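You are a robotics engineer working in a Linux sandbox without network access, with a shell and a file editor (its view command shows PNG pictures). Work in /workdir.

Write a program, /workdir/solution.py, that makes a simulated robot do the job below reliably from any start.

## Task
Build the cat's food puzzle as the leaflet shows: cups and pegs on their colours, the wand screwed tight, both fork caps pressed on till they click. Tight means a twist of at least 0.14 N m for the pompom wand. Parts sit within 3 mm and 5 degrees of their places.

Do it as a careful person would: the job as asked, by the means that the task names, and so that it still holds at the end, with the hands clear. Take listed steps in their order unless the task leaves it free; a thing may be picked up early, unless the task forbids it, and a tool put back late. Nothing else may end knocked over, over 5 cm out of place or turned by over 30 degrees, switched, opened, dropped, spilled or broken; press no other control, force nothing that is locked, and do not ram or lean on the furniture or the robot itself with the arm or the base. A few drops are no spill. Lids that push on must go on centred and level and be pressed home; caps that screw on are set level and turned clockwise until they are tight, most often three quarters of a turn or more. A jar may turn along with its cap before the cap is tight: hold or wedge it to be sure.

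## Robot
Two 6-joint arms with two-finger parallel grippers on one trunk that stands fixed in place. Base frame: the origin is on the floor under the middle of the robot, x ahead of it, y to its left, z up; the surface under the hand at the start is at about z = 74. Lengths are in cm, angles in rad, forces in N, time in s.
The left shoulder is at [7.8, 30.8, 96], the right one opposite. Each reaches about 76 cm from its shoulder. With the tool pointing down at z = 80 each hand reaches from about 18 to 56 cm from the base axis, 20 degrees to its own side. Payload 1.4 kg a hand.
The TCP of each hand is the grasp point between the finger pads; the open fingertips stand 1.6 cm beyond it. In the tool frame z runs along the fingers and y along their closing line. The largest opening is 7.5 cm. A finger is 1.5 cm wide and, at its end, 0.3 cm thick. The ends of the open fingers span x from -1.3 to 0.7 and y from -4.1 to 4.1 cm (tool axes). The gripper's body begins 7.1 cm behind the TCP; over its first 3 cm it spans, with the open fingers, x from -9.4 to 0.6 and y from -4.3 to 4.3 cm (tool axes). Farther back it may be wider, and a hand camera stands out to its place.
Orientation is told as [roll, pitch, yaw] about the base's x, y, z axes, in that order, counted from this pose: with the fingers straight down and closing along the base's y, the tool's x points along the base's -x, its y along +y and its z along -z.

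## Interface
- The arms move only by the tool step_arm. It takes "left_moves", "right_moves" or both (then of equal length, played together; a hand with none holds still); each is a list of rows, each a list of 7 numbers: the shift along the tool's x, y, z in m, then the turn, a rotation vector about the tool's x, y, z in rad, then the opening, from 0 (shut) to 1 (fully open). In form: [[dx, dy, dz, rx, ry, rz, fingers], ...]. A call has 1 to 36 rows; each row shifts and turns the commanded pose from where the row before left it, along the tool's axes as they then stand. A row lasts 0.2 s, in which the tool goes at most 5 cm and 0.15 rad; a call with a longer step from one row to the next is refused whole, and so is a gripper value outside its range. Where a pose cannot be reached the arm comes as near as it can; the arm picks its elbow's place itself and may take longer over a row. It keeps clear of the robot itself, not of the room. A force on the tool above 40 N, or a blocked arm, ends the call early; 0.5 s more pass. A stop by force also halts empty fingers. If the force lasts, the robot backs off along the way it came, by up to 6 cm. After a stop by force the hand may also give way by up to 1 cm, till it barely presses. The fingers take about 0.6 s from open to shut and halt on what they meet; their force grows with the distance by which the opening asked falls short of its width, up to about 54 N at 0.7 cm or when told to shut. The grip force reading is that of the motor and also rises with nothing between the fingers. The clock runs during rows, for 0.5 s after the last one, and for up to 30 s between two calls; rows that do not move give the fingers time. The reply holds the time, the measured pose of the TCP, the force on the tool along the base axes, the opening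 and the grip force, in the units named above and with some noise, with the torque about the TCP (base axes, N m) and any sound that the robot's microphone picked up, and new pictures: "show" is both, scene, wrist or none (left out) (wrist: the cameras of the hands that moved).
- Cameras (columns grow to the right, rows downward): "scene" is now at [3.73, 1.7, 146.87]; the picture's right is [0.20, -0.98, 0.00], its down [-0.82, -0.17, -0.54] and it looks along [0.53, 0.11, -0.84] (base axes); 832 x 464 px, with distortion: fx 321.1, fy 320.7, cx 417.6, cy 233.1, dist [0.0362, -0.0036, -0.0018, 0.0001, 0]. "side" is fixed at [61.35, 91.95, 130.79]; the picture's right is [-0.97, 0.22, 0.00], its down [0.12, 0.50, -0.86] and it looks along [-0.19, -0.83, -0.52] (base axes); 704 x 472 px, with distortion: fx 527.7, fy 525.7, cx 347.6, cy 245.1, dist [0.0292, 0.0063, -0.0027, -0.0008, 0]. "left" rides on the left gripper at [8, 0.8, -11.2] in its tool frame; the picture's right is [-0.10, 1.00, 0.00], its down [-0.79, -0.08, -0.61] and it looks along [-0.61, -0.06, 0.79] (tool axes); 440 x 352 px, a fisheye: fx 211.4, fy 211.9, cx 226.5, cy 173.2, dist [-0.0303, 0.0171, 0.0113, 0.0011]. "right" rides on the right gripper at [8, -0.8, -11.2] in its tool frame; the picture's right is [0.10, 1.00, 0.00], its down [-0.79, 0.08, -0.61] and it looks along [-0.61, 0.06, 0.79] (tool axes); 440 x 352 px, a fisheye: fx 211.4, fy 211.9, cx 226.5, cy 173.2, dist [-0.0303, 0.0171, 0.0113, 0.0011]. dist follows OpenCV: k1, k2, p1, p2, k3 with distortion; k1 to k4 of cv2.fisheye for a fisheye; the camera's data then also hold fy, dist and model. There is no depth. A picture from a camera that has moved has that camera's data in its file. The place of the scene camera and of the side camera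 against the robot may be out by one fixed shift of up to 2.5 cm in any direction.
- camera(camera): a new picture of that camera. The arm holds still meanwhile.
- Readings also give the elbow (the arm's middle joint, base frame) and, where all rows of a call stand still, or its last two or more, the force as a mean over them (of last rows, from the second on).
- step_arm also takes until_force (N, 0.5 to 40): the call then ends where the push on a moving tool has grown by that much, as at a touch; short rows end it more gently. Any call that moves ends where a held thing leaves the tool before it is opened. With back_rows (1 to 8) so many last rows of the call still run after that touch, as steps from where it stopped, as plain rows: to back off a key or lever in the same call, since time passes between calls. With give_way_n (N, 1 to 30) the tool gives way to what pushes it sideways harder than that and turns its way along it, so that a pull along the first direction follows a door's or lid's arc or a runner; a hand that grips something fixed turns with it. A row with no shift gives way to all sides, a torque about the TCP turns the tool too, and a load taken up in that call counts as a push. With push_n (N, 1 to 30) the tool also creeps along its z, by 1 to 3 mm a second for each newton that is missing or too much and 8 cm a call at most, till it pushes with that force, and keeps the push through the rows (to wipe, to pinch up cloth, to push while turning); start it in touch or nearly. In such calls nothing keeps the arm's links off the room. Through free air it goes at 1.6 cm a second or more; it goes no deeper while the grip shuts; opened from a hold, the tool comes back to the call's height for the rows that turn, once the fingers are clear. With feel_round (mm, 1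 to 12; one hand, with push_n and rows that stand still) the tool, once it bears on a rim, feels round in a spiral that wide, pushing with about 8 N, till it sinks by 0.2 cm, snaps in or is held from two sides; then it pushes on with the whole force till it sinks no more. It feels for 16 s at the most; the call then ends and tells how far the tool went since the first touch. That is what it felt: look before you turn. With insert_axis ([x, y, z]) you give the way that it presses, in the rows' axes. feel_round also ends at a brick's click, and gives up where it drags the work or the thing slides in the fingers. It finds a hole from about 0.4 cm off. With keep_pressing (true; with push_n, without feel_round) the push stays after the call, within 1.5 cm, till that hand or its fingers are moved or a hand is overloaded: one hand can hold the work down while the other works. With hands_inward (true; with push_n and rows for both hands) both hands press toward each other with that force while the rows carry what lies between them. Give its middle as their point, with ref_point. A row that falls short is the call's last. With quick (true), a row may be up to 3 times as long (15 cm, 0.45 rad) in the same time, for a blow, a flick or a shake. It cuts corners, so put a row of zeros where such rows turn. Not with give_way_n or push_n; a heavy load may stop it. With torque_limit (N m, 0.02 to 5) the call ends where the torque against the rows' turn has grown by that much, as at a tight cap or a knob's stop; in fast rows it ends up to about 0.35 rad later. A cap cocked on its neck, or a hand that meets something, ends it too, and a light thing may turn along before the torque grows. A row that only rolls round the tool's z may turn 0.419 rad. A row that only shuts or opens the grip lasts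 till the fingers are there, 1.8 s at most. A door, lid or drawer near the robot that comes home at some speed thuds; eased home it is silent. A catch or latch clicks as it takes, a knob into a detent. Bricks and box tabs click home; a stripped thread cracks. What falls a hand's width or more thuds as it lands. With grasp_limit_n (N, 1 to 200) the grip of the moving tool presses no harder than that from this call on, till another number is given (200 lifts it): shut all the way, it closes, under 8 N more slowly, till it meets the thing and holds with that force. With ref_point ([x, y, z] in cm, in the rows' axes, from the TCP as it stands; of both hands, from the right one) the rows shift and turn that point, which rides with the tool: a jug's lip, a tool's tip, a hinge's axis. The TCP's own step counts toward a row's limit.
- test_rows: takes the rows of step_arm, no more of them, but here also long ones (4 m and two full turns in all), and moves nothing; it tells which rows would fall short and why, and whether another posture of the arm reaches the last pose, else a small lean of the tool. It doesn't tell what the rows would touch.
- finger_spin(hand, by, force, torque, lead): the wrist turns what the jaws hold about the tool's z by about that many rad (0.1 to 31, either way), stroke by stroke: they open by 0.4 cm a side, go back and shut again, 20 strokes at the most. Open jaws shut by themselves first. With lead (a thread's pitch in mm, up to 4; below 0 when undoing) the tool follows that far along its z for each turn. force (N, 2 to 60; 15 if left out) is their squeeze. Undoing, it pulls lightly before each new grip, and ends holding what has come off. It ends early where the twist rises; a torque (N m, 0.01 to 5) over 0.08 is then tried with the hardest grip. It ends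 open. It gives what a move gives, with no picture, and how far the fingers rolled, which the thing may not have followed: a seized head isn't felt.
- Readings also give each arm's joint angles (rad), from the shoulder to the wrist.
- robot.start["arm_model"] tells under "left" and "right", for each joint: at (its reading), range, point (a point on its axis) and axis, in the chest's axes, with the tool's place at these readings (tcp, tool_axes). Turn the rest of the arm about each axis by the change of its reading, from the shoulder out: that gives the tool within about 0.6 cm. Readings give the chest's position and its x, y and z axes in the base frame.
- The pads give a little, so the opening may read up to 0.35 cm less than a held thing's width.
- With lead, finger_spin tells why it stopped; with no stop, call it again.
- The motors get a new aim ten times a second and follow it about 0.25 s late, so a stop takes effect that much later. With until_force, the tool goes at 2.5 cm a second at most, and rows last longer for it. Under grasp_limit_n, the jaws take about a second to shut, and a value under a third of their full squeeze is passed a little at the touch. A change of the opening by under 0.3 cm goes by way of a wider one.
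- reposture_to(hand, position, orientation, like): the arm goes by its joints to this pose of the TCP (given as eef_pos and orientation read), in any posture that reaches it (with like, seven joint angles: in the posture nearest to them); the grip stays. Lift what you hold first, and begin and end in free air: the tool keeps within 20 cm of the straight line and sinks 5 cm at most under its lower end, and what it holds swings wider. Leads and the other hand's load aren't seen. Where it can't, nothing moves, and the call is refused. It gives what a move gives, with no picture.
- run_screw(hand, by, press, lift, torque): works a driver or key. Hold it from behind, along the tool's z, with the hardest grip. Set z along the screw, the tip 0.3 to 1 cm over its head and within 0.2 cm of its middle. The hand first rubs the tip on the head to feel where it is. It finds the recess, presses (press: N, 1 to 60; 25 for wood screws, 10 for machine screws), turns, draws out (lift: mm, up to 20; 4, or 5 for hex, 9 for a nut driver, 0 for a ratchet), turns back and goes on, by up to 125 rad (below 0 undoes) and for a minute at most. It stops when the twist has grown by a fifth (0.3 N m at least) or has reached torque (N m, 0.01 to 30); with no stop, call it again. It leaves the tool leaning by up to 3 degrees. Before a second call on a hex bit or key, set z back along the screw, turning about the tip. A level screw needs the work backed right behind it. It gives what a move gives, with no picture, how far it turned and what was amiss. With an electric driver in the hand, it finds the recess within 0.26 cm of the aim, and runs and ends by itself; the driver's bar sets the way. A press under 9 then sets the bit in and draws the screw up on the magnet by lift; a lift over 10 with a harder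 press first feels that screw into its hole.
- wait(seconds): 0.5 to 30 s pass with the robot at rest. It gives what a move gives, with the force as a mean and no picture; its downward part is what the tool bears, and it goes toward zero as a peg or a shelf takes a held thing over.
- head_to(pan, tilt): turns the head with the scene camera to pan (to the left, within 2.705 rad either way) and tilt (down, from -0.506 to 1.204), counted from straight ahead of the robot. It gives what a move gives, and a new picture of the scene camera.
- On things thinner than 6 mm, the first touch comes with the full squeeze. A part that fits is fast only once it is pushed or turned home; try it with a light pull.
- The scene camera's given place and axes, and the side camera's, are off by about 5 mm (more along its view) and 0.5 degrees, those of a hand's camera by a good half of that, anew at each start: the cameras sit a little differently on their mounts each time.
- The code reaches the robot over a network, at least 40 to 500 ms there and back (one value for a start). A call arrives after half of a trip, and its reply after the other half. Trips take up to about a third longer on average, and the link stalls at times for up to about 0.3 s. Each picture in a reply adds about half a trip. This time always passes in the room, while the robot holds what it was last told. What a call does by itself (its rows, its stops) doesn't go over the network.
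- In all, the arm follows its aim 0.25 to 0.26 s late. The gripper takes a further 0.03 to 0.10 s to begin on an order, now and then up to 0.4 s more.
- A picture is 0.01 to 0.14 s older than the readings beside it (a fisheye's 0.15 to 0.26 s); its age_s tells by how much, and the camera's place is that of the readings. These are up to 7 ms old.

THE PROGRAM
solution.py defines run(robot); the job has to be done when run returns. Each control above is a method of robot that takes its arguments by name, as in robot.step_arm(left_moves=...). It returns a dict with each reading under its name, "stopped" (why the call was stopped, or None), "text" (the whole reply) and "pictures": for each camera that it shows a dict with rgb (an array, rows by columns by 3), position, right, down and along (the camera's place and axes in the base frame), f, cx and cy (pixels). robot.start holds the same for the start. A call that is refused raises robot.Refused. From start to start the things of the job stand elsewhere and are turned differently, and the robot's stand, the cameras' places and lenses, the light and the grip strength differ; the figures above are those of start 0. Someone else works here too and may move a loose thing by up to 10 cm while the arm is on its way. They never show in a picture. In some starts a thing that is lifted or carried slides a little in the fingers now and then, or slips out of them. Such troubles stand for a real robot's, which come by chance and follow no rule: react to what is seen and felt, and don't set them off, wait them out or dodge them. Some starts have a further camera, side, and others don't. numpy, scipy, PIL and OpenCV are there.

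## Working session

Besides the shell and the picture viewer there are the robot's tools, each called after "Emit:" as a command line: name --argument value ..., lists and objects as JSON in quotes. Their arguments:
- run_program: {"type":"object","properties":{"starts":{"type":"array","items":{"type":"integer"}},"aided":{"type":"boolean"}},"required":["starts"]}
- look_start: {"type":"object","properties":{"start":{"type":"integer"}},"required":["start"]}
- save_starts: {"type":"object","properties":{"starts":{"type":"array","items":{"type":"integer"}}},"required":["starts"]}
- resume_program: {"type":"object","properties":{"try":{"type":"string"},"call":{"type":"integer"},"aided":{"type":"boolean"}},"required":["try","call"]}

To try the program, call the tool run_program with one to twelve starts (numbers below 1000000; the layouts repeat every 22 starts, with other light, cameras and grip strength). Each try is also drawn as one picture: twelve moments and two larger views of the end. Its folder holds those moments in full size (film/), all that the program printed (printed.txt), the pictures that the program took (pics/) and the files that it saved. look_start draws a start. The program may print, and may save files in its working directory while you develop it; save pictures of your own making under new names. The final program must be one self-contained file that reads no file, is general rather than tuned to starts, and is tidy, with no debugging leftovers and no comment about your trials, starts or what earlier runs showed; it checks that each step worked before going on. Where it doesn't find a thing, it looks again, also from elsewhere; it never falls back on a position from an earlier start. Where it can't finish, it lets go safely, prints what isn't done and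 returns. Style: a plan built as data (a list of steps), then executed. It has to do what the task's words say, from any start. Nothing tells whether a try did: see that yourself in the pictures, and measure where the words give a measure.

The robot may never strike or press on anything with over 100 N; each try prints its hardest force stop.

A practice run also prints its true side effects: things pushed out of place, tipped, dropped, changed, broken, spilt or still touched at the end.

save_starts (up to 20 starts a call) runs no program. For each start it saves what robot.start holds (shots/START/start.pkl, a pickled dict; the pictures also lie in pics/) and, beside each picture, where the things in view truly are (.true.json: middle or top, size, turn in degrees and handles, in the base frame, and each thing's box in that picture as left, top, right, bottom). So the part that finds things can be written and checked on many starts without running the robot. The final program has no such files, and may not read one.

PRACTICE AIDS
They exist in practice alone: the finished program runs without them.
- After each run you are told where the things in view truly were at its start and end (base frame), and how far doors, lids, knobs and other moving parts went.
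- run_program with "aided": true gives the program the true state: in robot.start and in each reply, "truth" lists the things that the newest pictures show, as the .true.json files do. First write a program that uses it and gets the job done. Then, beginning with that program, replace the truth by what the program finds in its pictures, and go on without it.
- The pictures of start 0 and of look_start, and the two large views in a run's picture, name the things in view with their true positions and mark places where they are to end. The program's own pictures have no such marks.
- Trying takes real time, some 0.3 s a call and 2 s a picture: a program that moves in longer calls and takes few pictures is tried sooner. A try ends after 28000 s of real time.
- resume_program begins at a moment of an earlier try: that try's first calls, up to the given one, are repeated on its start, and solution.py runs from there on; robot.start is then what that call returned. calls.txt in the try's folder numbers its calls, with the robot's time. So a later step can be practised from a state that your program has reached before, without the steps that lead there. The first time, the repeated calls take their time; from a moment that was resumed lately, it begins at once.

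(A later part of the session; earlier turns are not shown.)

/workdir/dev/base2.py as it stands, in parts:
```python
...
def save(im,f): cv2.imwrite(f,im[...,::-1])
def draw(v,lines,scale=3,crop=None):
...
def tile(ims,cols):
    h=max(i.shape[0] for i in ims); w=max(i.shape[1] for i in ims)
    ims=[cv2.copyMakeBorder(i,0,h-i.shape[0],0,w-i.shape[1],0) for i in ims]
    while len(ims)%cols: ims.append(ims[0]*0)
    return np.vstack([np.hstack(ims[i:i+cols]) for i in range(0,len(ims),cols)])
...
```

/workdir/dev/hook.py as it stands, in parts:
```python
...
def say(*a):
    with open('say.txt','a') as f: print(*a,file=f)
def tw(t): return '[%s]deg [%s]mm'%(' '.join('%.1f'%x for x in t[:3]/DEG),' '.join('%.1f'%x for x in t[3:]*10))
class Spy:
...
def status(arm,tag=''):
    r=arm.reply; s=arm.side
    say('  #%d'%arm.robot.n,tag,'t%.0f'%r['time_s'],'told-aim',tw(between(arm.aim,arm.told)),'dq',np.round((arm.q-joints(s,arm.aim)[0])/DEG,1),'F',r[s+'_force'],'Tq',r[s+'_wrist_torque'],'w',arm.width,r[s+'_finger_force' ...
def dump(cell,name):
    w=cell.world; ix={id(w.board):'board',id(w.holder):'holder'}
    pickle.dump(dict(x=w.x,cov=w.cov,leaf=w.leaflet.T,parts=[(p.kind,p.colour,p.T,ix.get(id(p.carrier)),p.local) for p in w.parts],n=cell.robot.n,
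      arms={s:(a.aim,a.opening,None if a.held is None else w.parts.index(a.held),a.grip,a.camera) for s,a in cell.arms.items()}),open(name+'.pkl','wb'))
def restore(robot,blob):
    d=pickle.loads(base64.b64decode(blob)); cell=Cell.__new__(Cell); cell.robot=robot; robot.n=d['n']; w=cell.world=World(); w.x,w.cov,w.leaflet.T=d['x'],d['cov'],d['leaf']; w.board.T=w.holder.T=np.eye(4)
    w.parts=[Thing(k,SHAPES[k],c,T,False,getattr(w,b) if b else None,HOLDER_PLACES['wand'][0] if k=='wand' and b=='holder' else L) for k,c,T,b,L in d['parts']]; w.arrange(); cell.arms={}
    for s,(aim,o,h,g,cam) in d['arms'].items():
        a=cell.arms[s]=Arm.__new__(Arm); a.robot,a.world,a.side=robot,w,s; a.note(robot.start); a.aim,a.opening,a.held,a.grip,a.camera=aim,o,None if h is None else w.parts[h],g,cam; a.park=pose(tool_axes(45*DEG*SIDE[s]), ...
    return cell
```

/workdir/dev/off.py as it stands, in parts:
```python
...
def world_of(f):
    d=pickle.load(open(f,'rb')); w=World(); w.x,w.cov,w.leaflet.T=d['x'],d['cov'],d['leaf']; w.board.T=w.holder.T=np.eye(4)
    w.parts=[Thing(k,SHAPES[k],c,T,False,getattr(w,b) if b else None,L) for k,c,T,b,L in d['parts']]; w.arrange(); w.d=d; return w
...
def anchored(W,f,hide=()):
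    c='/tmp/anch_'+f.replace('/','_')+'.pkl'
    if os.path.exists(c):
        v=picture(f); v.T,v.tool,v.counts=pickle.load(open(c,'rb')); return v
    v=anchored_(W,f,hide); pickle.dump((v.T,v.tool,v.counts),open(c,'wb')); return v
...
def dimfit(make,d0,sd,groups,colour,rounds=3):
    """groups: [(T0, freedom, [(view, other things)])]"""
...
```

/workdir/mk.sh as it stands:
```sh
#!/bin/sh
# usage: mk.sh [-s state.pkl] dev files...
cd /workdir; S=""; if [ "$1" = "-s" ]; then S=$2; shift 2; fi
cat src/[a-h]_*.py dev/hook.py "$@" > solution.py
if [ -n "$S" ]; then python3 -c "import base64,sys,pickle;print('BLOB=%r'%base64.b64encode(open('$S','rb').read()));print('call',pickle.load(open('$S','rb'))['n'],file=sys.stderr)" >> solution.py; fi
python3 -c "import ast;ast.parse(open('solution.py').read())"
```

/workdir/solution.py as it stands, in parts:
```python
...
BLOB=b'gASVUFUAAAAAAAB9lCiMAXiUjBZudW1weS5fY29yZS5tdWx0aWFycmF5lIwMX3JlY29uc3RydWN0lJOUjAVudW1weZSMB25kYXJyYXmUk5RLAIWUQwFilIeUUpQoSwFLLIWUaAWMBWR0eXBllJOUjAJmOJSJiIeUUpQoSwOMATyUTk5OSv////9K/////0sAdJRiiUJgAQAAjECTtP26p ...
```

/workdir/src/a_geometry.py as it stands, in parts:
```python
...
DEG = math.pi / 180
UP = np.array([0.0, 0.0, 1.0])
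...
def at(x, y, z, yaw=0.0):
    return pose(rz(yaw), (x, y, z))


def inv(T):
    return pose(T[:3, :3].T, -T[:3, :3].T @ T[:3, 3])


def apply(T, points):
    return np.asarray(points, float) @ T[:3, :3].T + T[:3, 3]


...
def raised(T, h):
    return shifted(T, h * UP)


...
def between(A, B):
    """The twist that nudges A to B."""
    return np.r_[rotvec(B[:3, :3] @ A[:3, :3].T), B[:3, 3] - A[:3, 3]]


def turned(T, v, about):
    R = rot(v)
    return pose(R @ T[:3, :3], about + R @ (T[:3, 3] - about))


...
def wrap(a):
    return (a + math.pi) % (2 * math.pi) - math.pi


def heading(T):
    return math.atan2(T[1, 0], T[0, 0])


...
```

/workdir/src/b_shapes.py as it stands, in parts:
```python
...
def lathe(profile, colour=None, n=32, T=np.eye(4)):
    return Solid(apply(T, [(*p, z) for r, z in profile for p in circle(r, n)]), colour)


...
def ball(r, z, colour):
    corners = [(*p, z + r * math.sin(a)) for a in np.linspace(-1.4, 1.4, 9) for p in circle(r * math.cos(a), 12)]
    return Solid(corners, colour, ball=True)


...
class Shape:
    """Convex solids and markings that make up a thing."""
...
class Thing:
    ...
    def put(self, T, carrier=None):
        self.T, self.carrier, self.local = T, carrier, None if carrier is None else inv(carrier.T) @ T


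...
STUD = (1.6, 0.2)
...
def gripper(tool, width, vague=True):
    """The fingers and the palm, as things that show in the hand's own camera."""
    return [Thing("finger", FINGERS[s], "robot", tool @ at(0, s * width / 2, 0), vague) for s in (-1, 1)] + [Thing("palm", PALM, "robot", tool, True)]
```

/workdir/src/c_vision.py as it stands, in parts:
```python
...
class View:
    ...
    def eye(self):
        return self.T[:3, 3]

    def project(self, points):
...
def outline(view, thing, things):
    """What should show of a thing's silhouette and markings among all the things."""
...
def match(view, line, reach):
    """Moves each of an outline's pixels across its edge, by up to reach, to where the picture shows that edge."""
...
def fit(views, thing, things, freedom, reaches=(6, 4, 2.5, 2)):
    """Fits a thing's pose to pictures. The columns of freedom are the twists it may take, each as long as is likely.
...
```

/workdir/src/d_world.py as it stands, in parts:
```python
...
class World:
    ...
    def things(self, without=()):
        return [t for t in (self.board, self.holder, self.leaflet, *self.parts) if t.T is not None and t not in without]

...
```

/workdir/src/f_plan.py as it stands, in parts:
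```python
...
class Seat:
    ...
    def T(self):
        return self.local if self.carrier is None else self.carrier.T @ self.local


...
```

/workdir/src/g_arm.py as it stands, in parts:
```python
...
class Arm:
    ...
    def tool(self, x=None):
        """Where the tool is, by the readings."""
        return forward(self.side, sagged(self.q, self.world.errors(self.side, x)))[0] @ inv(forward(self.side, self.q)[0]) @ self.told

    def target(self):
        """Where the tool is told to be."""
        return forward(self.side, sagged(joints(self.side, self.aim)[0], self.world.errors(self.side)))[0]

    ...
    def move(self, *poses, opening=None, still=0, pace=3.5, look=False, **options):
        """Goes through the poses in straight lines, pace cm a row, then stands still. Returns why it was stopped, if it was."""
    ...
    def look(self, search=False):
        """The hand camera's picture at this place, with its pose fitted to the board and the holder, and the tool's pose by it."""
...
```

Emit:
resume_program --try "008_start9" --call 24

```text
start 9: the program ran to its end; ended at 278 s after 47 calls; force stops 0; side effects: cb wand is still touched; picture: runs/010_start9/film.png
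truly, at the start (base frame, cm): puzzle board middle [47.0, 5.7, 75.6], turned 170.0 degrees; treat cup middle [21.9, 22.3, 75.5], turned -97.0 degrees; cup lid middle [53.5, 24.8, 75.5], turned 125.0 degrees; treat cup middle [22.2, 36.0, 75.5], turned -3.0 degrees; cup lid middle [51.1, 40.5, 75.5], turned 34.0 degrees; treat cup middle [43.4, 31.3, 75.5], turned 55.0 degrees; cup lid middle [74.1, 36.0, 75.5], turned -109.0 degrees; wavy fence middle [44.0, -12.9, 76.6], turned -99.0 degrees; wavy fence middle [43.3, -16.8, 76.6], turned -99.0 degrees; wavy fence middle [42.7, -20.8, 76.6], turned -99.0 degrees; tall peg middle [56.4, -17.2, 77.9], turned -99.0 degrees; tall peg middle [52.4, -14.2, 77.9], turned -99.0 degrees; tall peg middle [50.9, -23.3, 77.9], turned -99.0 degrees; short peg middle [32.6, -28.3, 74.8], turned -103.0 degrees; short peg middle [59.9, -43.0, 76.2], turned -89.0 degrees; drum fork middle [41.9, -25.7, 78.1], turned -99.0 degrees
truly, at the end (base frame, cm): puzzle board middle [47.0, 5.7, 75.6], turned 170.0 degrees; treat cup middle [21.9, 22.3, 75.5], turned -97.0 degrees; cup lid middle [53.5, 24.8, 75.5], turned 125.0 degrees; treat cup middle [22.2, 36.0, 75.5], turned -3.0 degrees; cup lid middle [51.1, 40.5, 75.5], turned 34.0 degrees; treat cup middle [43.4, 31.3, 75.5], turned 55.0 degrees; cup lid middle [74.1, 36.0, 75.5], turned -109.0 degrees; wavy fence middle [44.0, -12.9, 76.6], turned -99.0 degrees; wavy fence middle [43.3, -16.8, 76.6], turned -99.0 degrees; wavy fence middle [42.7, -20.8, 76.6], turned -99.0 degrees; tall peg middle [56.4, -17.2, 77.9], turned -99.0 degrees; tall peg middle [52.4, -14.2, 77.9], turned -99.0 degrees; short peg middle [32.6, -28.3, 74.8], turned -103.0 degrees; short peg middle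 [59.9, -43.0, 76.2], turned -89.0 degrees; drum fork middle [41.9, -25.7, 78.1], turned -99.0 degrees; drum fork middle [41.1, -30.6, 78.1], turned -99.0 degrees
```

```bash
cd /workdir; cut -c1-330 runs/010_start9/say.txt
```

```text
PICK wand right tilt 30 [ 48.84 -32.4   86.  ] room 16.4
  #25 pre t149 told-aim [-0.1 0.1 0.2]deg [0.6 0.6 0.1]mm dq [ 0.1  0.3 -0.3  0.4 -0.  -0.2] F [-0.2, 0.2, -0.4] Tq [0.0, 0.01, -0.01] w 4.41 0.1 
   part [ 0.52 58.  ] [0.0 0.0 -0.0]deg [0.1 -1.9 0.0]mm err [-0.0 0.2 0.2]deg [-2.3 -0.8 -41.3]mm [(54, 120), (51, 102)]
  #26 pre t151 told-aim [-0.1 -0.0 0.0]deg [0.9 0.8 1.3]mm dq [ 0.1  0.1 -0.4  0.3  0.1  0. ] F [-1.0, 0.0, 0.8] Tq [-0.01, 0.02, 0.0] w 4.41 0.1 
   part [ 0.57 76.  ] [0.0 0.0 -0.0]deg [-0.5 2.5 0.0]mm err [-0.1 0.1 -0.0]deg [-1.4 -0.9 -0.8]mm [(62, 98), (93, 111)]
  #27 pre t153 told-aim [0.0 0.2 -0.0]deg [0.2 0.8 0.2]mm dq [ 0.1  0.1 -0.4  0.4 -0.   0. ] F [2.0, -0.6, 0.0] Tq [0.02, 0.01, 0.0] w 4.41 0.0 
   part [ 0.62 85.  ] [0.0 0.0 -0.0]deg [-0.5 0.1 0.0]mm err [-0.1 -0.2 -0.1]deg [0.4 -0.8 1.3]mm [(59, 96), (87, 105)]
  #28 shut t155 told-aim [0.0 0.2 -0.0]deg [0.4 0.7 0.4]mm dq [ 0.1  0.2 -0.5  0.5 -0.   0. ] F [-0.1, 0.2, -0.6] Tq [-0.02, -0.02, 0.01] w 2.62 30.7 
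   held [ 0.68 76.  ] [-0.5 -0.3 -0.0]deg [-0.1 -1.2 -0.7]mm score 0.60 [(59, 98), (88, 106)]
  #29 up t158 told-aim [0.0 0.2 0.0]deg [-0.1 0.7 -1.0]mm dq [ 0.   0.2 -0.   0.1 -0.   0. ] F [0.6, -0.4, -0.4] Tq [0.01, -0.04, 0.01] w 2.62 31.6 
   held [ 0.67 89.  ] [-0.1 -0.9 -0.0]deg [1.5 -0.1 -0.7]mm score 0.63 [(82, 121), (92, 107)]
PLACE cost 0.3 [44.94  4.13 88.06] room 6.8
  #30 hover t165 told-aim [-0.2 0.3 0.2]deg [-1.6 0.4 -1.4]mm dq [ 0.2  0.2  0.   0.2 -0.1 -0. ] F [0.8, 1.2, -0.7] Tq [-0.03, 0.01, -0.01] w 2.62 31.2 
   held [ 0.76 97.  ] [0.4 -0.4 0.0]deg [1.1 0.9 -0.3]mm score 0.71 [(452, 456), (12, 16)]
   err [-0.1 0.3 -0.5]deg [1.1 -0.8 -15.7]mm
  #31 hover t167 told-aim [-0.2 0.2 0.4]deg [-1.8 0.7 1.0]mm dq [ 0.1 -0.1 -0.1  0.4 -0.  -0.2] F [0.1, -0.3, 0.4] Tq [0.02, 0.03, -0.02] w 2.62 31.4 
   held [ 0.74 96.  ] [0.0 0.0 0.0]deg [0.0 0.1 -0.0]mm score 0.71 [(456, 459), (16, 16)]
   err [-0.1 0.1 -0.3]deg [-0.1 -1.0 -2.9]mm
  #32 hover t169 told-aim [-0.1 0.1 0.3]deg [-1.8 0.6 0.6]mm dq [ 0.1 -0.1 -0.   0.3 -0.1 -0.2] F [-1.3, 0.1, 0.0] Tq [-0.02, 0.0, 0.01] w 2.62 31.5 
   held [  0.78 100.  ] [-0.1 0.0 0.0]deg [0.0 -0.1 -0.1]mm score 0.73 [(468, 474), (19, 19)]
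   err [0.0 0.1 0.1]deg [-0.0 0.1 0.4]mm
  #33 down t171 told-aim [-0.1 0.1 0.3]deg [-1.6 0.5 0.7]mm dq [ 0.1 -0.1 -0.   0.2 -0.1 -0.2] F [-0.1, -0.3, 0.5] Tq [0.02, 0.01, 0.0] w 2.62 31.3 
     z 0.73
  #34 down t172 told-aim [-0.0 0.1 0.3]deg [-1.6 1.4 0.8]mm dq [ 0.2 -0.1 -0.   0.1 -0.1 -0. ] F [-0.2, 1.4, 0.2] Tq [0.01, -0.01, -0.01] w 2.62 31.0 
     z 0.43
  #35 down t173 told-aim [-0.3 0.4 0.3]deg [-2.7 0.4 2.0]mm dq [ 0.2 -0.1 -0.5  1.  -0.1 -0. ] F [-0.4, 0.0, 4.4] Tq [0.03, 0.09, -0.02] w 2.62 31.8 
     z 0.27
time_s: 173.4
left_eef_pos: [21.7, 49.14, 99.14]
left_orientation: [-0.04, 0.009, 0.799]
left_force: [-0.2, 0.0, -0.3]
left_mean force: [0.05, 0.18, 0.09]
left_wrist_torque: [-0.01, -0.02, 0.0]
left_grip_width: 7.51
left_finger_force: 0.0
left_joint angles: [-0.892, 0.084, 0.0, 1.693, 1.375, 1.532, -0.093]
left_elbow: [8.65, 33.55, 122.48]
right_eef_pos: [44.96, 7.11, 89.83]
right_orientation: [0.029, -0.56, 0.702]
right_force: [-0.4, 0.0, 4.4]
right_mean force: [-0.34, -0.53, 5.65]
right_wrist_torque: [0.03, 0.09, -0.02]
right_grip_width: 2.62
right_finger_force: 31.8
right_joint angles: [0.757, 0.735, 0.0, 1.197, 0.648, 1.571, 0.047]
right_elbow: [20.3, -16.51, 115.65]
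right joints allow a turn about the tool's z of: [1.92, -2.094]
chest position: [-0.01, -0.02, 96.0]
chest axes: [[1.0, 0.0, 0.0001], [0.0, 1.0, 0.0], [-0.0001, 0.0, 1.0]]
head pan, tilt: [0.15, 0.949]
   held [ 0.77 99.  ] [0.8 -0.8 -0.0]deg [1.8 1.9 0.0]mm score 0.72 [(475, 480), (20, 20)]
   off seat [0.6 -0.6 -0.1]deg [1.2 1.0 3.4]mm | by reading [0.7 -0.4 -0.3]deg [0.8 1.0 2.8]mm
[-70, -60, -50, -40, -30, -20, -10, 0, 10, 20, 30, 40, 50, 60, 70]
  #37 turn t178 told-aim [-0.1 -0.4 1.1]deg [0.5 1.6 2.9]mm dq [ 0.1 -0.2 -0.2 -0.3 -0.  -1.2] F [-2.9, -2.0, 0.8] Tq [-0.09, -0.05, 0.02] w 2.62 31.4 
     z 0.34
   held [  0.88 112.  ] [-0.0 0.5 0.0]deg [-1.1 -0.0 0.0]mm score 0.82 [(415, 430), (120, 120)]
   off seat [0.3 -1.0 -49.3]deg [1.9 -0.1 3.4]mm | by reading [0.4 -1.0 -49.6]deg [3.4 -0.8 3.5]mm
   now -50
  #39 open t181 told-aim [-0.1 -0.1 0.7]deg [-0.7 0.7 1.1]mm dq [ 0.1 -0.2  0.  -0.1 -0.  -0.7] F [0.0, -0.5, -0.1] Tq [-0.04, -0.01, 0.02] w 4.44 0.1 
   stands [ 0.66 97.  ] [1.9 0.1 -0.0]deg [0.4 2.0 2.9]mm [(581, 597), (0, 0)]
  #41 shut t188 told-aim [-0.2 0.2 0.1]deg [-2.1 0.6 0.9]mm dq [ 0.1  0.  -0.2  0.5 -0.1  0.1] F [0.9, 1.6, 1.8] Tq [-0.06, 0.04, 0.01] w 2.67 26.4 
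  #42 turn t193 told-aim [0.5 -0.2 1.0]deg [0.1 2.7 1.1]mm dq [ 0.  -0.4  0.6 -1.1 -0.5 -0.8] F [0.1, 0.2, 1.1] Tq [-0.17, 0.02, -0.05] w 2.67 26.3 
     z 0.27
   held [ 0.78 98.  ] [-0.4 -0.3 -0.0]deg [0.9 -0.8 0.4]mm score 0.76 [(422, 433), (116, 116)]
   off seat [2.0 -2.2 -99.0]deg [2.4 -0.2 2.5]mm | by reading [2.1 -2.2 -99.1]deg [3.3 -0.1 3.0]mm
   now -50
  #44 open t196 told-aim [0.2 0.1 1.0]deg [-0.7 1.7 0.9]mm dq [ 0.   0.  -0.2 -0.1 -0.5 -0.7] F [-1.0, -1.2, 0.5] Tq [0.01, 0.0, 0.0] w 4.43 0.1 
   stands [ 0.66 99.  ] [1.9 0.2 -0.0]deg [0.1 2.2 2.2]mm [(575, 593), (0, 0)]
  #46 shut t203 told-aim [0.2 0.2 -0.0]deg [-1.5 0.5 1.3]mm dq [ 0.1 -0.3  0.2  0.  -0.2  0.2] F [-1.6, -2.0, 0.2] Tq [0.01, -0.08, 0.02] w 2.63 26.1 
  #47 turn t208 told-aim [0.5 -0.2 0.6]deg [0.1 3.0 1.7]mm dq [ 0.2 -0.1 -0.2 -0.5 -0.3 -0.4] F [-0.5, -1.3, -0.5] Tq [0.02, -0.09, 0.0] w 2.63 26.1 
     z 0.24
   held [  0.88 112.  ] [-0.5 0.3 -0.0]deg [-0.3 -1.6 0.7]mm score 0.81 [(415, 426), (119, 119)]
   off seat [1.3 -1.5 -99.3]deg [1.8 -0.2 2.8]mm | by reading [1.4 -1.4 -99.4]deg [2.3 0.2 3.0]mm
   now -50
  #49 open t211 told-aim [0.0 0.2 0.3]deg [-1.2 1.5 1.3]mm dq [ 0.1  0.1 -0.4  0.3 -0.3 -0.1] F [-0.1, 0.3, 1.0] Tq [0.05, 0.01, -0.01] w 4.47 0.0 
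   stands [ 0.64 97.  ] [1.9 0.2 -0.0]deg [0.1 2.1 2.0]mm [(588, 604), (0, 0)]
  #51 shut t218 told-aim [-0.1 0.1 0.0]deg [-1.9 -0.2 -0.8]mm dq [ 0.1 -0.4  0.8 -0.3 -0.   0. ] F [2.6, 1.8, 0.0] Tq [-0.06, 0.21, 0.05] w 2.64 26.3 
  #52 turn t224 told-aim [0.6 0.1 0.9]deg [-0.6 3.0 -0.4]mm dq [ 0.1 -0.2  0.5 -0.9 -0.7 -0.6] F [-0.4, 0.0, -0.2] Tq [-0.12, 0.05, 0.01] w 2.63 26.8 
     z 0.20
   held [  0.82 106.  ] [-0.5 -0.2 -0.0]deg [0.7 -1.4 0.6]mm score 0.80 [(421, 431), (115, 115)]
   off seat [1.6 -1.7 -99.1]deg [2.3 -0.2 1.8]mm | by reading [1.8 -1.6 -99.1]deg [3.0 0.1 2.5]mm
   now -50
  #54 open t226 told-aim [0.5 0.1 0.8]deg [-1.2 2.3 0.1]mm dq [ 0.1 -0.3  0.6 -0.9 -0.7 -0.6] F [0.6, 0.8, 0.4] Tq [0.0, -0.01, 0.02] w 4.42 0.1 
   stands [ 0.64 99.  ] [0.2 0.1 -0.0]deg [0.1 1.9 1.6]mm [(582, 596), (0, 0)]
  #56 shut t233 told-aim [0.1 0.5 0.1]deg [-2.1 0.7 -0.0]mm dq [ 0.1 -0.   0.   0.3 -0.4  0. ] F [-2.3, -1.9, -0.3] Tq [0.05, -0.17, -0.04] w 2.69 25.8 
  #57 turn t238 told-aim [0.6 -0.1 0.7]deg [-0.1 2.7 0.7]mm dq [ 0.  -0.3  0.4 -0.9 -0.5 -0.5] F [1.0, 1.0, 0.5] Tq [-0.05, 0.05, 0.04] w 2.66 31.2 
     z 0.19
   held [  0.9 115. ] [-0.3 -0.4 0.0]deg [0.9 -1.0 0.1]mm score 0.85 [(421, 434), (120, 120)]
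   off seat [0.4 -0.5 -99.3]deg [1.9 -0.3 1.5]mm | by reading [0.5 -0.5 -99.4]deg [2.6 -0.4 1.9]mm
   now -50
  #59 open t241 told-aim [0.3 0.2 0.5]deg [-0.7 2.0 1.8]mm dq [ 0.   0.1 -0.5  0.2 -0.5 -0.3] F [-1.4, -0.9, -0.3] Tq [0.04, 0.0, -0.02] w 4.44 0.2 
   stands [ 0.61 91.  ] [1.8 0.2 -0.0]deg [0.1 1.9 1.6]mm [(580, 591), (0, 0)]
  #61 shut t248 told-aim [-0.2 0.3 0.2]deg [-2.4 0.4 0.5]mm dq [ 0.2  0.  -0.1  0.5 -0.2  0.1] F [-2.3, -3.4, 0.3] Tq [0.11, -0.18, -0.01] w 2.61 31.5 
  #62 turn t254 told-aim [0.6 -0.3 1.0]deg [-0.8 3.2 1.5]mm dq [ 0.1 -0.6  0.9 -1.2 -0.5 -0.8] F [-1.1, -0.1, -0.6] Tq [-0.11, -0.01, 0.01] w 2.61 32.0 
     z 0.21
   held [  0.89 116.  ] [-0.3 0.2 -0.0]deg [-0.1 -0.8 0.7]mm score 0.82 [(420, 434), (116, 116)]
   off seat [1.4 -1.6 -99.1]deg [1.5 -0.1 2.3]mm | by reading [1.6 -1.5 -99.3]deg [2.1 0.1 2.7]mm
   now -50
  #64 open t256 told-aim [0.3 0.1 0.3]deg [-1.7 2.1 1.4]mm dq [ 0.1 -0.  -0.2  0.1 -0.4  0. ] F [-1.2, -1.7, 0.3] Tq [0.0, 0.0, 0.04] w 4.43 0.1 
   stands [ 0.65 99.  ] [0.0 0.1 -0.0]deg [0.2 1.6 1.4]mm [(585, 600), (0, 0)]
  #66 shut t263 told-aim [0.2 0.2 0.0]deg [-2.6 1.3 0.8]mm dq [ 0.2 -0.4  0.6 -0.3 -0.3  0.2] F [2.7, 2.5, 2.0] Tq [-0.08, 0.26, 0.05] w 2.69 25.9 
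  #67 turn t268 told-aim [0.6 -0.1 0.8]deg [-0.3 3.2 1.1]mm dq [ 0.  -0.2  0.3 -0.8 -0.5 -0.6] F [0.0, 0.8, -0.4] Tq [-0.18, 0.03, 0.01] w 2.69 26.3 
     z 0.14
   held [  0.88 114.  ] [-0.4 -0.5 -0.0]deg [1.2 -0.9 -0.1]mm score 0.82 [(419, 433), (121, 121)]
   off seat [0.4 -0.3 -99.2]deg [1.9 -0.2 0.9]mm | by reading [0.5 -0.2 -99.2]deg [2.0 0.4 1.3]mm
   now -50
  #69 open t271 told-aim [0.3 0.2 0.7]deg [-0.9 2.6 2.2]mm dq [ 0.   0.2 -0.7  0.3 -0.6 -0.6] F [-0.6, -1.4, -0.3] Tq [0.0, -0.02, 0.02] w 4.37 0.0 
   stands [ 0.65 96.  ] [0.6 0.0 -0.0]deg [0.3 1.7 0.9]mm [(584, 599), (0, 0)]
  #71 shut t278 told-aim [-0.1 0.4 0.1]deg [-3.1 0.8 1.2]mm dq [ 0.2 -0.1 -0.2  0.7 -0.2  0.2] F [-1.9, -0.1, 0.1] Tq [-0.03, 0.01, 0.03] w 2.63 26.4 
```

```bash
cd /workdir && cat > dev/x3.py <<'EOF'
def run(robot):
    cell=restore(Spy(robot),BLOB); W=cell.world
    try:
        part=W.parts[0]; arm=cell.arms['right']; about=apply(W.board.T,(*STUD,2.4)); part.put(at(*about),W.board)
        T0=turned(arm.target(),-UP*50*DEG,about); T0[:3,3]=about+UP*11.72; hi,lo=50,-50
        for k in range(9):
            arm.move(opening=0,still=1,grasp_limit_n=40); status(arm,'shut')
            st=arm.move(*[turned(T0,UP*a*DEG,about) for a in range(hi-5,lo-1,-5)],torque_limit=0.2,still=2); status(arm,'turn')
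            if st:
                say(arm.reply['text']); dump(cell,'tight'); arm.move(still=3); status(arm,'still')
                for j in range(6):
                    arm.move(turned(arm.target(),-UP*2*DEG,about),still=3); status(arm,'more')
                arm.move(arm.tool(),still=2); status(arm,'ease')
            now=round(math.degrees(wrap(heading(arm.target())-heading(T0)))); say('   now',now)
            arm.move(opening=4.4,still=2)
            arm.move(*[turned(T0,UP*a*DEG,about) for a in range(now+5,hi+1,5)],look=bool(st))
            if st: break
        for a in (50,15,-15,-50):
            for h in (0,4):
                arm.move(raised(turned(T0,UP*a*DEG,about),h),look=True); status(arm,'look')
                v=arm.look(); T1=part.T; r=fit([v],part,v.things,np.diag([.05,.05,.001,.2,.2,.4])); say('   stands',np.round(r,2),tw(between(T1,part.T)),v.counts); part.T=T1
            if a>-50: arm.move(raised(turned(T0,UP*(a-15)*DEG,about),4),raised(turned(T0,UP*(a-30)*DEG,about),4))
        dump(cell,'wanded')
    except Exception: say(traceback.format_exc())
EOF
./mk.sh -s runs/010_start9/open6.pkl dev/x_lib.py dev/x3.py
```

```text
call 70
```

Emit:
resume_program --try "010_start9" --call 70

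```text
start 9: the program ran to its end; ended at 365 s after 39 calls; force stops 0; side effects: none; picture: runs/011_start9/film.png
truly, at the start (base frame, cm): puzzle board middle [47.0, 5.7, 75.6], turned 170.0 degrees; treat cup middle [21.9, 22.3, 75.5], turned -97.0 degrees; cup lid middle [53.5, 24.8, 75.5], turned 125.0 degrees; treat cup middle [22.2, 36.0, 75.5], turned -3.0 degrees; cup lid middle [51.1, 40.5, 75.5], turned 34.0 degrees; treat cup middle [43.4, 31.3, 75.5], turned 55.0 degrees; cup lid middle [74.1, 36.0, 75.5], turned -109.0 degrees; wavy fence middle [44.0, -12.9, 76.6], turned -99.0 degrees; wavy fence middle [43.3, -16.8, 76.6], turned -99.0 degrees; wavy fence middle [42.7, -20.8, 76.6], turned -99.0 degrees; tall peg middle [56.4, -17.2, 77.9], turned -99.0 degrees; tall peg middle [52.4, -14.2, 77.9], turned -99.0 degrees; tall peg middle [50.9, -23.3, 77.9], turned -99.0 degrees; short peg middle [32.6, -28.3, 74.8], turned -103.0 degrees; short peg middle [59.9, -43.0, 76.2], turned -89.0 degrees; drum fork middle [41.9, -25.7, 78.1], turned -99.0 degrees
truly, at the end (base frame, cm): puzzle board middle [47.0, 5.7, 75.6], turned 170.0 degrees; treat cup middle [21.9, 22.3, 75.5], turned -97.0 degrees; cup lid middle [53.5, 24.8, 75.5], turned 125.0 degrees; treat cup middle [22.2, 36.0, 75.5], turned -3.0 degrees; cup lid middle [51.1, 40.5, 75.5], turned 34.0 degrees; treat cup middle [43.4, 31.3, 75.5], turned 55.0 degrees; cup lid middle [74.1, 36.0, 75.5], turned -109.0 degrees; wavy fence middle [44.0, -12.9, 76.6], turned -99.0 degrees; wavy fence middle [43.3, -16.8, 76.6], turned -99.0 degrees; wavy fence middle [42.7, -20.8, 76.6], turned -99.0 degrees; tall peg middle [56.4, -17.2, 77.9], turned -99.0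 degrees; tall peg middle [52.4, -14.2, 77.9], turned -99.0 degrees; tall peg middle [50.9, -23.3, 77.9], turned -99.0 degrees; short peg middle [32.6, -28.3, 74.8], turned -103.0 degrees; short peg middle [59.9, -43.0, 76.2], turned -89.0 degrees; drum fork middle [41.9, -25.7, 78.1], turned -99.0 degrees
```

```bash
cd /workdir; grep -v -E '^(left|chest|head|right_(e|o|j|g|fi))' runs/011_start9/say.txt | cut -c1-430
```

```text
  #71 shut t277 told-aim [0.1 0.3 0.1]deg [-2.1 1.4 1.2]mm dq [ 0.2 -0.  -0.3  0.4 -0.2  0.2] F [-1.0, 0.0, -1.0] Tq [0.05, -0.12, -0.03] w 2.63 36.6 
  #72 turn t282 told-aim [0.2 -0.3 0.6]deg [0.5 1.4 1.9]mm dq [ 0.1 -0.1 -0.  -0.4 -0.  -0.6] F [-0.6, -1.6, -0.2] Tq [-0.05, -0.06, 0.04] w 2.63 37.0 
   now -50
  #75 shut t290 told-aim [-0.1 -0.3 0.2]deg [0.0 1.6 0.0]mm dq [ 0.2  0.1 -0.2 -0.   0.2 -0.1] F [1.5, 1.5, 0.2] Tq [-0.02, 0.02, -0.03] w 2.63 36.7 
  #76 turn t295 told-aim [-0.2 -0.4 1.0]deg [-0.2 1.3 0.5]mm dq [ 0.2 -0.3  0.5 -0.8 -0.  -1. ] F [-0.1, -0.5, 0.1] Tq [-0.17, 0.0, 0.02] w 2.62 37.1 
   now -50
  #79 shut t302 told-aim [-0.1 -0.4 0.2]deg [0.5 1.3 -0.5]mm dq [ 0.1  0.2 -0.1 -0.1  0.2 -0.2] F [-0.9, -2.2, 0.0] Tq [0.03, -0.15, -0.04] w 2.64 37.1 
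  #80 turn t307 told-aim [-0.2 -0.2 0.7]deg [-0.2 1.5 -0.0]mm dq [ 0.2  0.3 -0.4  0.   0.1 -0.6] F [0.5, -0.2, 0.6] Tq [-0.21, 0.05, 0.02] w 2.63 36.6 
   now -50
  #83 shut t314 told-aim [0.2 -0.4 -0.0]deg [-0.2 2.3 2.0]mm dq [ 0.2 -0.3  0.2 -0.4  0.2  0.2] F [-0.1, 0.3, 2.5] Tq [-0.04, 0.07, -0.01] w 2.62 36.7 
  #84 turn t319 told-aim [-0.3 -0.6 1.1]deg [0.9 1.0 2.2]mm dq [ 0.2 -0.1 -0.  -0.4  0.3 -1.1] F [-0.3, 0.3, -0.6] Tq [-0.4, 0.09, 0.04] w 2.62 36.5 
   now -50
  #87 shut t327 told-aim [0.0 -0.5 -0.0]deg [-0.1 1.8 0.5]mm dq [ 0.2 -0.2  0.2 -0.4  0.4  0.1] F [0.0, -1.4, 0.0] Tq [-0.01, 0.06, 0.0] w 2.64 36.6 
  #88 turn t329 told-aim [0.0 0.0 0.0]deg [0.0 0.0 0.0]mm dq [ 0.  -0.1  0.1 -0.1  0.1  0.1] F [0.4, 1.0, 2.3] Tq [-0.06, 0.07, -0.16] w 2.64 36.7 STOP stopped in row 7 (right hand): the torque grew by the amount asked; the commanded pose is now the measured one
time_s: 329.0
right_force: [0.4, 1.0, 2.3]
right_wrist_torque: [-0.06, 0.07, -0.16]
right joints allow a turn about the tool's z of: [2.443, -1.745]
stopped in row 7 (right hand): the torque grew by the amount asked; the commanded pose is now the measured one
  #89 still t330 told-aim [-0.0 -0.0 -0.1]deg [0.2 -0.2 0.0]mm dq [ 0.  -0.1  0.1 -0.1  0.1  0.1] F [0.4, 0.6, -0.2] Tq [-0.01, 0.04, -0.03] w 2.64 36.9 
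  #90 more t332 told-aim [0.3 -0.5 1.2]deg [-0.5 0.2 0.2]mm dq [-0.1 -0.5  1.  -0.8 -0.7 -1.2] F [2.2, 2.0, 1.5] Tq [-0.03, -0.05, 0.12] w 2.64 37.0 
  #91 more t333 told-aim [0.2 -0.4 1.9]deg [-0.9 0.7 0.1]mm dq [ 0.  -0.3  0.6 -0.4 -0.9 -1.7] F [0.1, -0.3, 0.8] Tq [0.0, -0.01, 0.19] w 2.64 36.2 
  #92 more t335 told-aim [0.3 -0.5 2.1]deg [-0.6 0.2 0.0]mm dq [-0.1 -0.4  0.8 -0.8 -1.1 -2. ] F [-0.2, -0.1, -0.9] Tq [-0.01, -0.03, 0.2] w 2.64 36.7 
  #93 more t336 told-aim [0.0 -0.4 1.8]deg [-1.0 0.7 0.1]mm dq [-0.  -0.3  0.5 -0.3 -0.7 -1.5] F [-0.2, -0.5, -0.5] Tq [0.04, 0.01, 0.21] w 2.64 37.0 
  #94 more t337 told-aim [0.2 -0.4 2.0]deg [-1.3 1.0 0.2]mm dq [ 0.1 -0.4  0.6 -0.5 -0.8 -1.8] F [-1.0, -1.6, -1.3] Tq [0.05, -0.02, 0.24] w 2.64 36.5 
  #95 more t339 told-aim [0.1 -0.5 2.2]deg [-0.7 0.3 0.0]mm dq [-0.1 -0.4  0.6 -0.6 -1.1 -2.1] F [-1.1, -1.4, -0.1] Tq [-0.06, -0.06, 0.21] w 2.64 36.3 
  #96 ease t340 told-aim [0.3 -0.2 0.2]deg [-0.1 0.2 0.5]mm dq [-0.  -0.2  0.5 -0.4 -0.1 -0.2] F [1.8, 1.1, 1.1] Tq [-0.02, 0.08, -0.01] w 2.64 37.0 
   now 13
  #99 look t345 told-aim [0.1 -0.6 0.1]deg [-0.6 -0.0 0.9]mm dq [ 0.1 -0.8  1.3 -1.1  0.4 -0.1] F [-1.1, 0.2, -0.1] Tq [0.02, -0.02, 0.02] w 4.41 0.2 
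   stands [ 0.63 91.  ] [0.1 0.0 0.0]deg [0.2 2.4 -1.6]mm [(589, 601), (0, 0)]
  #100 look t347 told-aim [0.1 -0.7 0.2]deg [-1.1 0.1 1.7]mm dq [ 0.2 -1.   1.5 -1.   0.4 -0.1] F [-1.5, -0.3, 0.0] Tq [0.02, -0.04, 0.01] w 4.41 0.0 
   stands [ 0.71 88.  ] [0.2 0.2 -0.0]deg [0.3 2.1 -1.4]mm [(516, 519), (0, 0)]
  #102 look t351 told-aim [0.5 -0.3 0.7]deg [-0.4 0.4 1.3]mm dq [-0.1 -0.5  0.8 -0.8 -0.6 -0.6] F [0.3, -1.0, 0.6] Tq [-0.02, 0.0, 0.03] w 4.41 0.2 
   stands [ 0.61 92.  ] [-0.8 0.5 0.0]deg [1.3 2.0 -2.0]mm [(515, 540), (0, 0)]
  #103 look t353 told-aim [0.5 -0.2 0.6]deg [0.6 -0.0 -0.3]mm dq [-0.2 -0.3  0.8 -0.8 -0.6 -0.6] F [-0.7, -1.2, -0.4] Tq [0.03, -0.01, 0.02] w 4.41 0.0 
   stands [ 0.68 85.  ] [0.6 -0.7 0.0]deg [1.2 1.8 -1.3]mm [(446, 463), (0, 0)]
  #105 look t357 told-aim [0.2 -0.4 0.4]deg [-0.8 0.5 1.4]mm dq [ 0.2 -0.6  0.8 -0.7 -0.1 -0.4] F [-0.5, 0.9, 0.0] Tq [0.0, 0.02, 0.01] w 4.41 0.1 
   stands [  0.77 116.  ] [0.5 -0.9 0.0]deg [1.6 0.7 -0.4]mm [(431, 441), (47, 47)]
  #106 look t359 told-aim [0.1 -0.3 0.4]deg [0.2 0.9 -0.2]mm dq [ 0.  -0.3  0.6 -0.7 -0.  -0.4] F [-0.4, -0.4, 0.1] Tq [0.0, 0.0, -0.02] w 4.41 0.1 
   stands [ 0.8 99. ] [0.6 -1.4 -0.0]deg [0.8 0.3 1.3]mm [(384, 393), (42, 42)]
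  #108 look t363 told-aim [0.2 -0.3 0.7]deg [-0.9 0.6 2.1]mm dq [ 0.1 -0.7  1.  -0.8 -0.1 -0.7] F [0.5, 1.0, 0.5] Tq [0.02, 0.04, 0.01] w 4.41 0.1 
   stands [  0.88 131.  ] [-0.3 -1.5 0.0]deg [1.3 -0.1 0.5]mm [(405, 417), (115, 115)]
  #109 look t365 told-aim [0.4 -0.3 0.4]deg [-0.7 0.7 0.9]mm dq [ 0.1 -1.   1.7 -1.4 -0.1 -0.3] F [-0.6, -0.7, 0.0] Tq [-0.01, 0.01, 0.01] w 4.41 0.0 
   stands [  0.9 112. ] [-0.5 -2.9 0.0]deg [0.2 0.1 3.4]mm [(366, 376), (115, 115)]
```

```bash
cd /workdir
ls runs/011_start9/pics | grep png | tr '\n' ' '; cat > dev/w3.py <<'EOF'
exec(open('/workdir/dev/off.py').read())
W=world_of('runs/011_start9/wanded.pkl'); wand=W.parts[0]
make=lambda d:Shape([lathe([(d['r'], 0), (d['r'], d['h']-d['c']), (d['r']-d['c'], d['h'])], "black"), lathe([(d['s'], d['h']), (d['s'], d['z']-1.1)], n=24), ball(d['b'], d['z'], "pink")])
d0=dict(r=1.35,h=2.4,s=.41,z=11.65,b=1.3,c=.1); V=[anchored(W,f) for f in sorted(glob.glob('runs/011_start9/pics/*right.png'))[-8:]]
print([v.counts for v in V])
oth=lambda v,w:W.things(without=[wand])+gripper(v.tool,w)
groups=[(W.board.T@at(*STUD,2.4),np.diag([.003,.003,0.001,.2,.2,.01]),[(v,oth(v,4.4)) for v in V])]
d,Ts=dimfit(make,d0,dict(r=.1,h=.2,s=.05,z=.3,b=.1,c=.05),groups,'fork')
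print(between(np.eye(4),inv(W.board.T)@Ts[0])); wand.shape=make(d); wand.T=Ts[0]
save(tile([draw(v,[match(v,outline(v,wand,oth(v,4.4)),2),match(v,outline(v,W.board,oth(v,4.4)+[wand]),2)],4,(v.project(wand.middle),90)) for v in V[::3]],3),'v/a.png')
EOF
python3 dev/w3.py
```

```text
099_right.png 131_right.png 132_right.png 133_right.png 136_right.png 137_right.png 139_right.png 140_right.png 142_right.png 143_right.png [[(585, 598), (0, 0)], [(520, 524), (0, 0)], [(524, 549), (0, 0)], [(450, 467), (0, 0)], [(442, 453), (47, 47)], [(386, 396), (42, 42)], [(424, 440), (121, 121)], [(364, 374), (115, 115)]]
{'r': '1.30+-0.01', 'h': '2.56+-0.03', 's': '0.41+-0.00', 'z': '11.47+-0.01', 'b': '1.38+-0.00', 'c': '0.18+-0.03'} rms px 0.37
[-0.001  0.001  0.     1.58   0.167  2.421]
```

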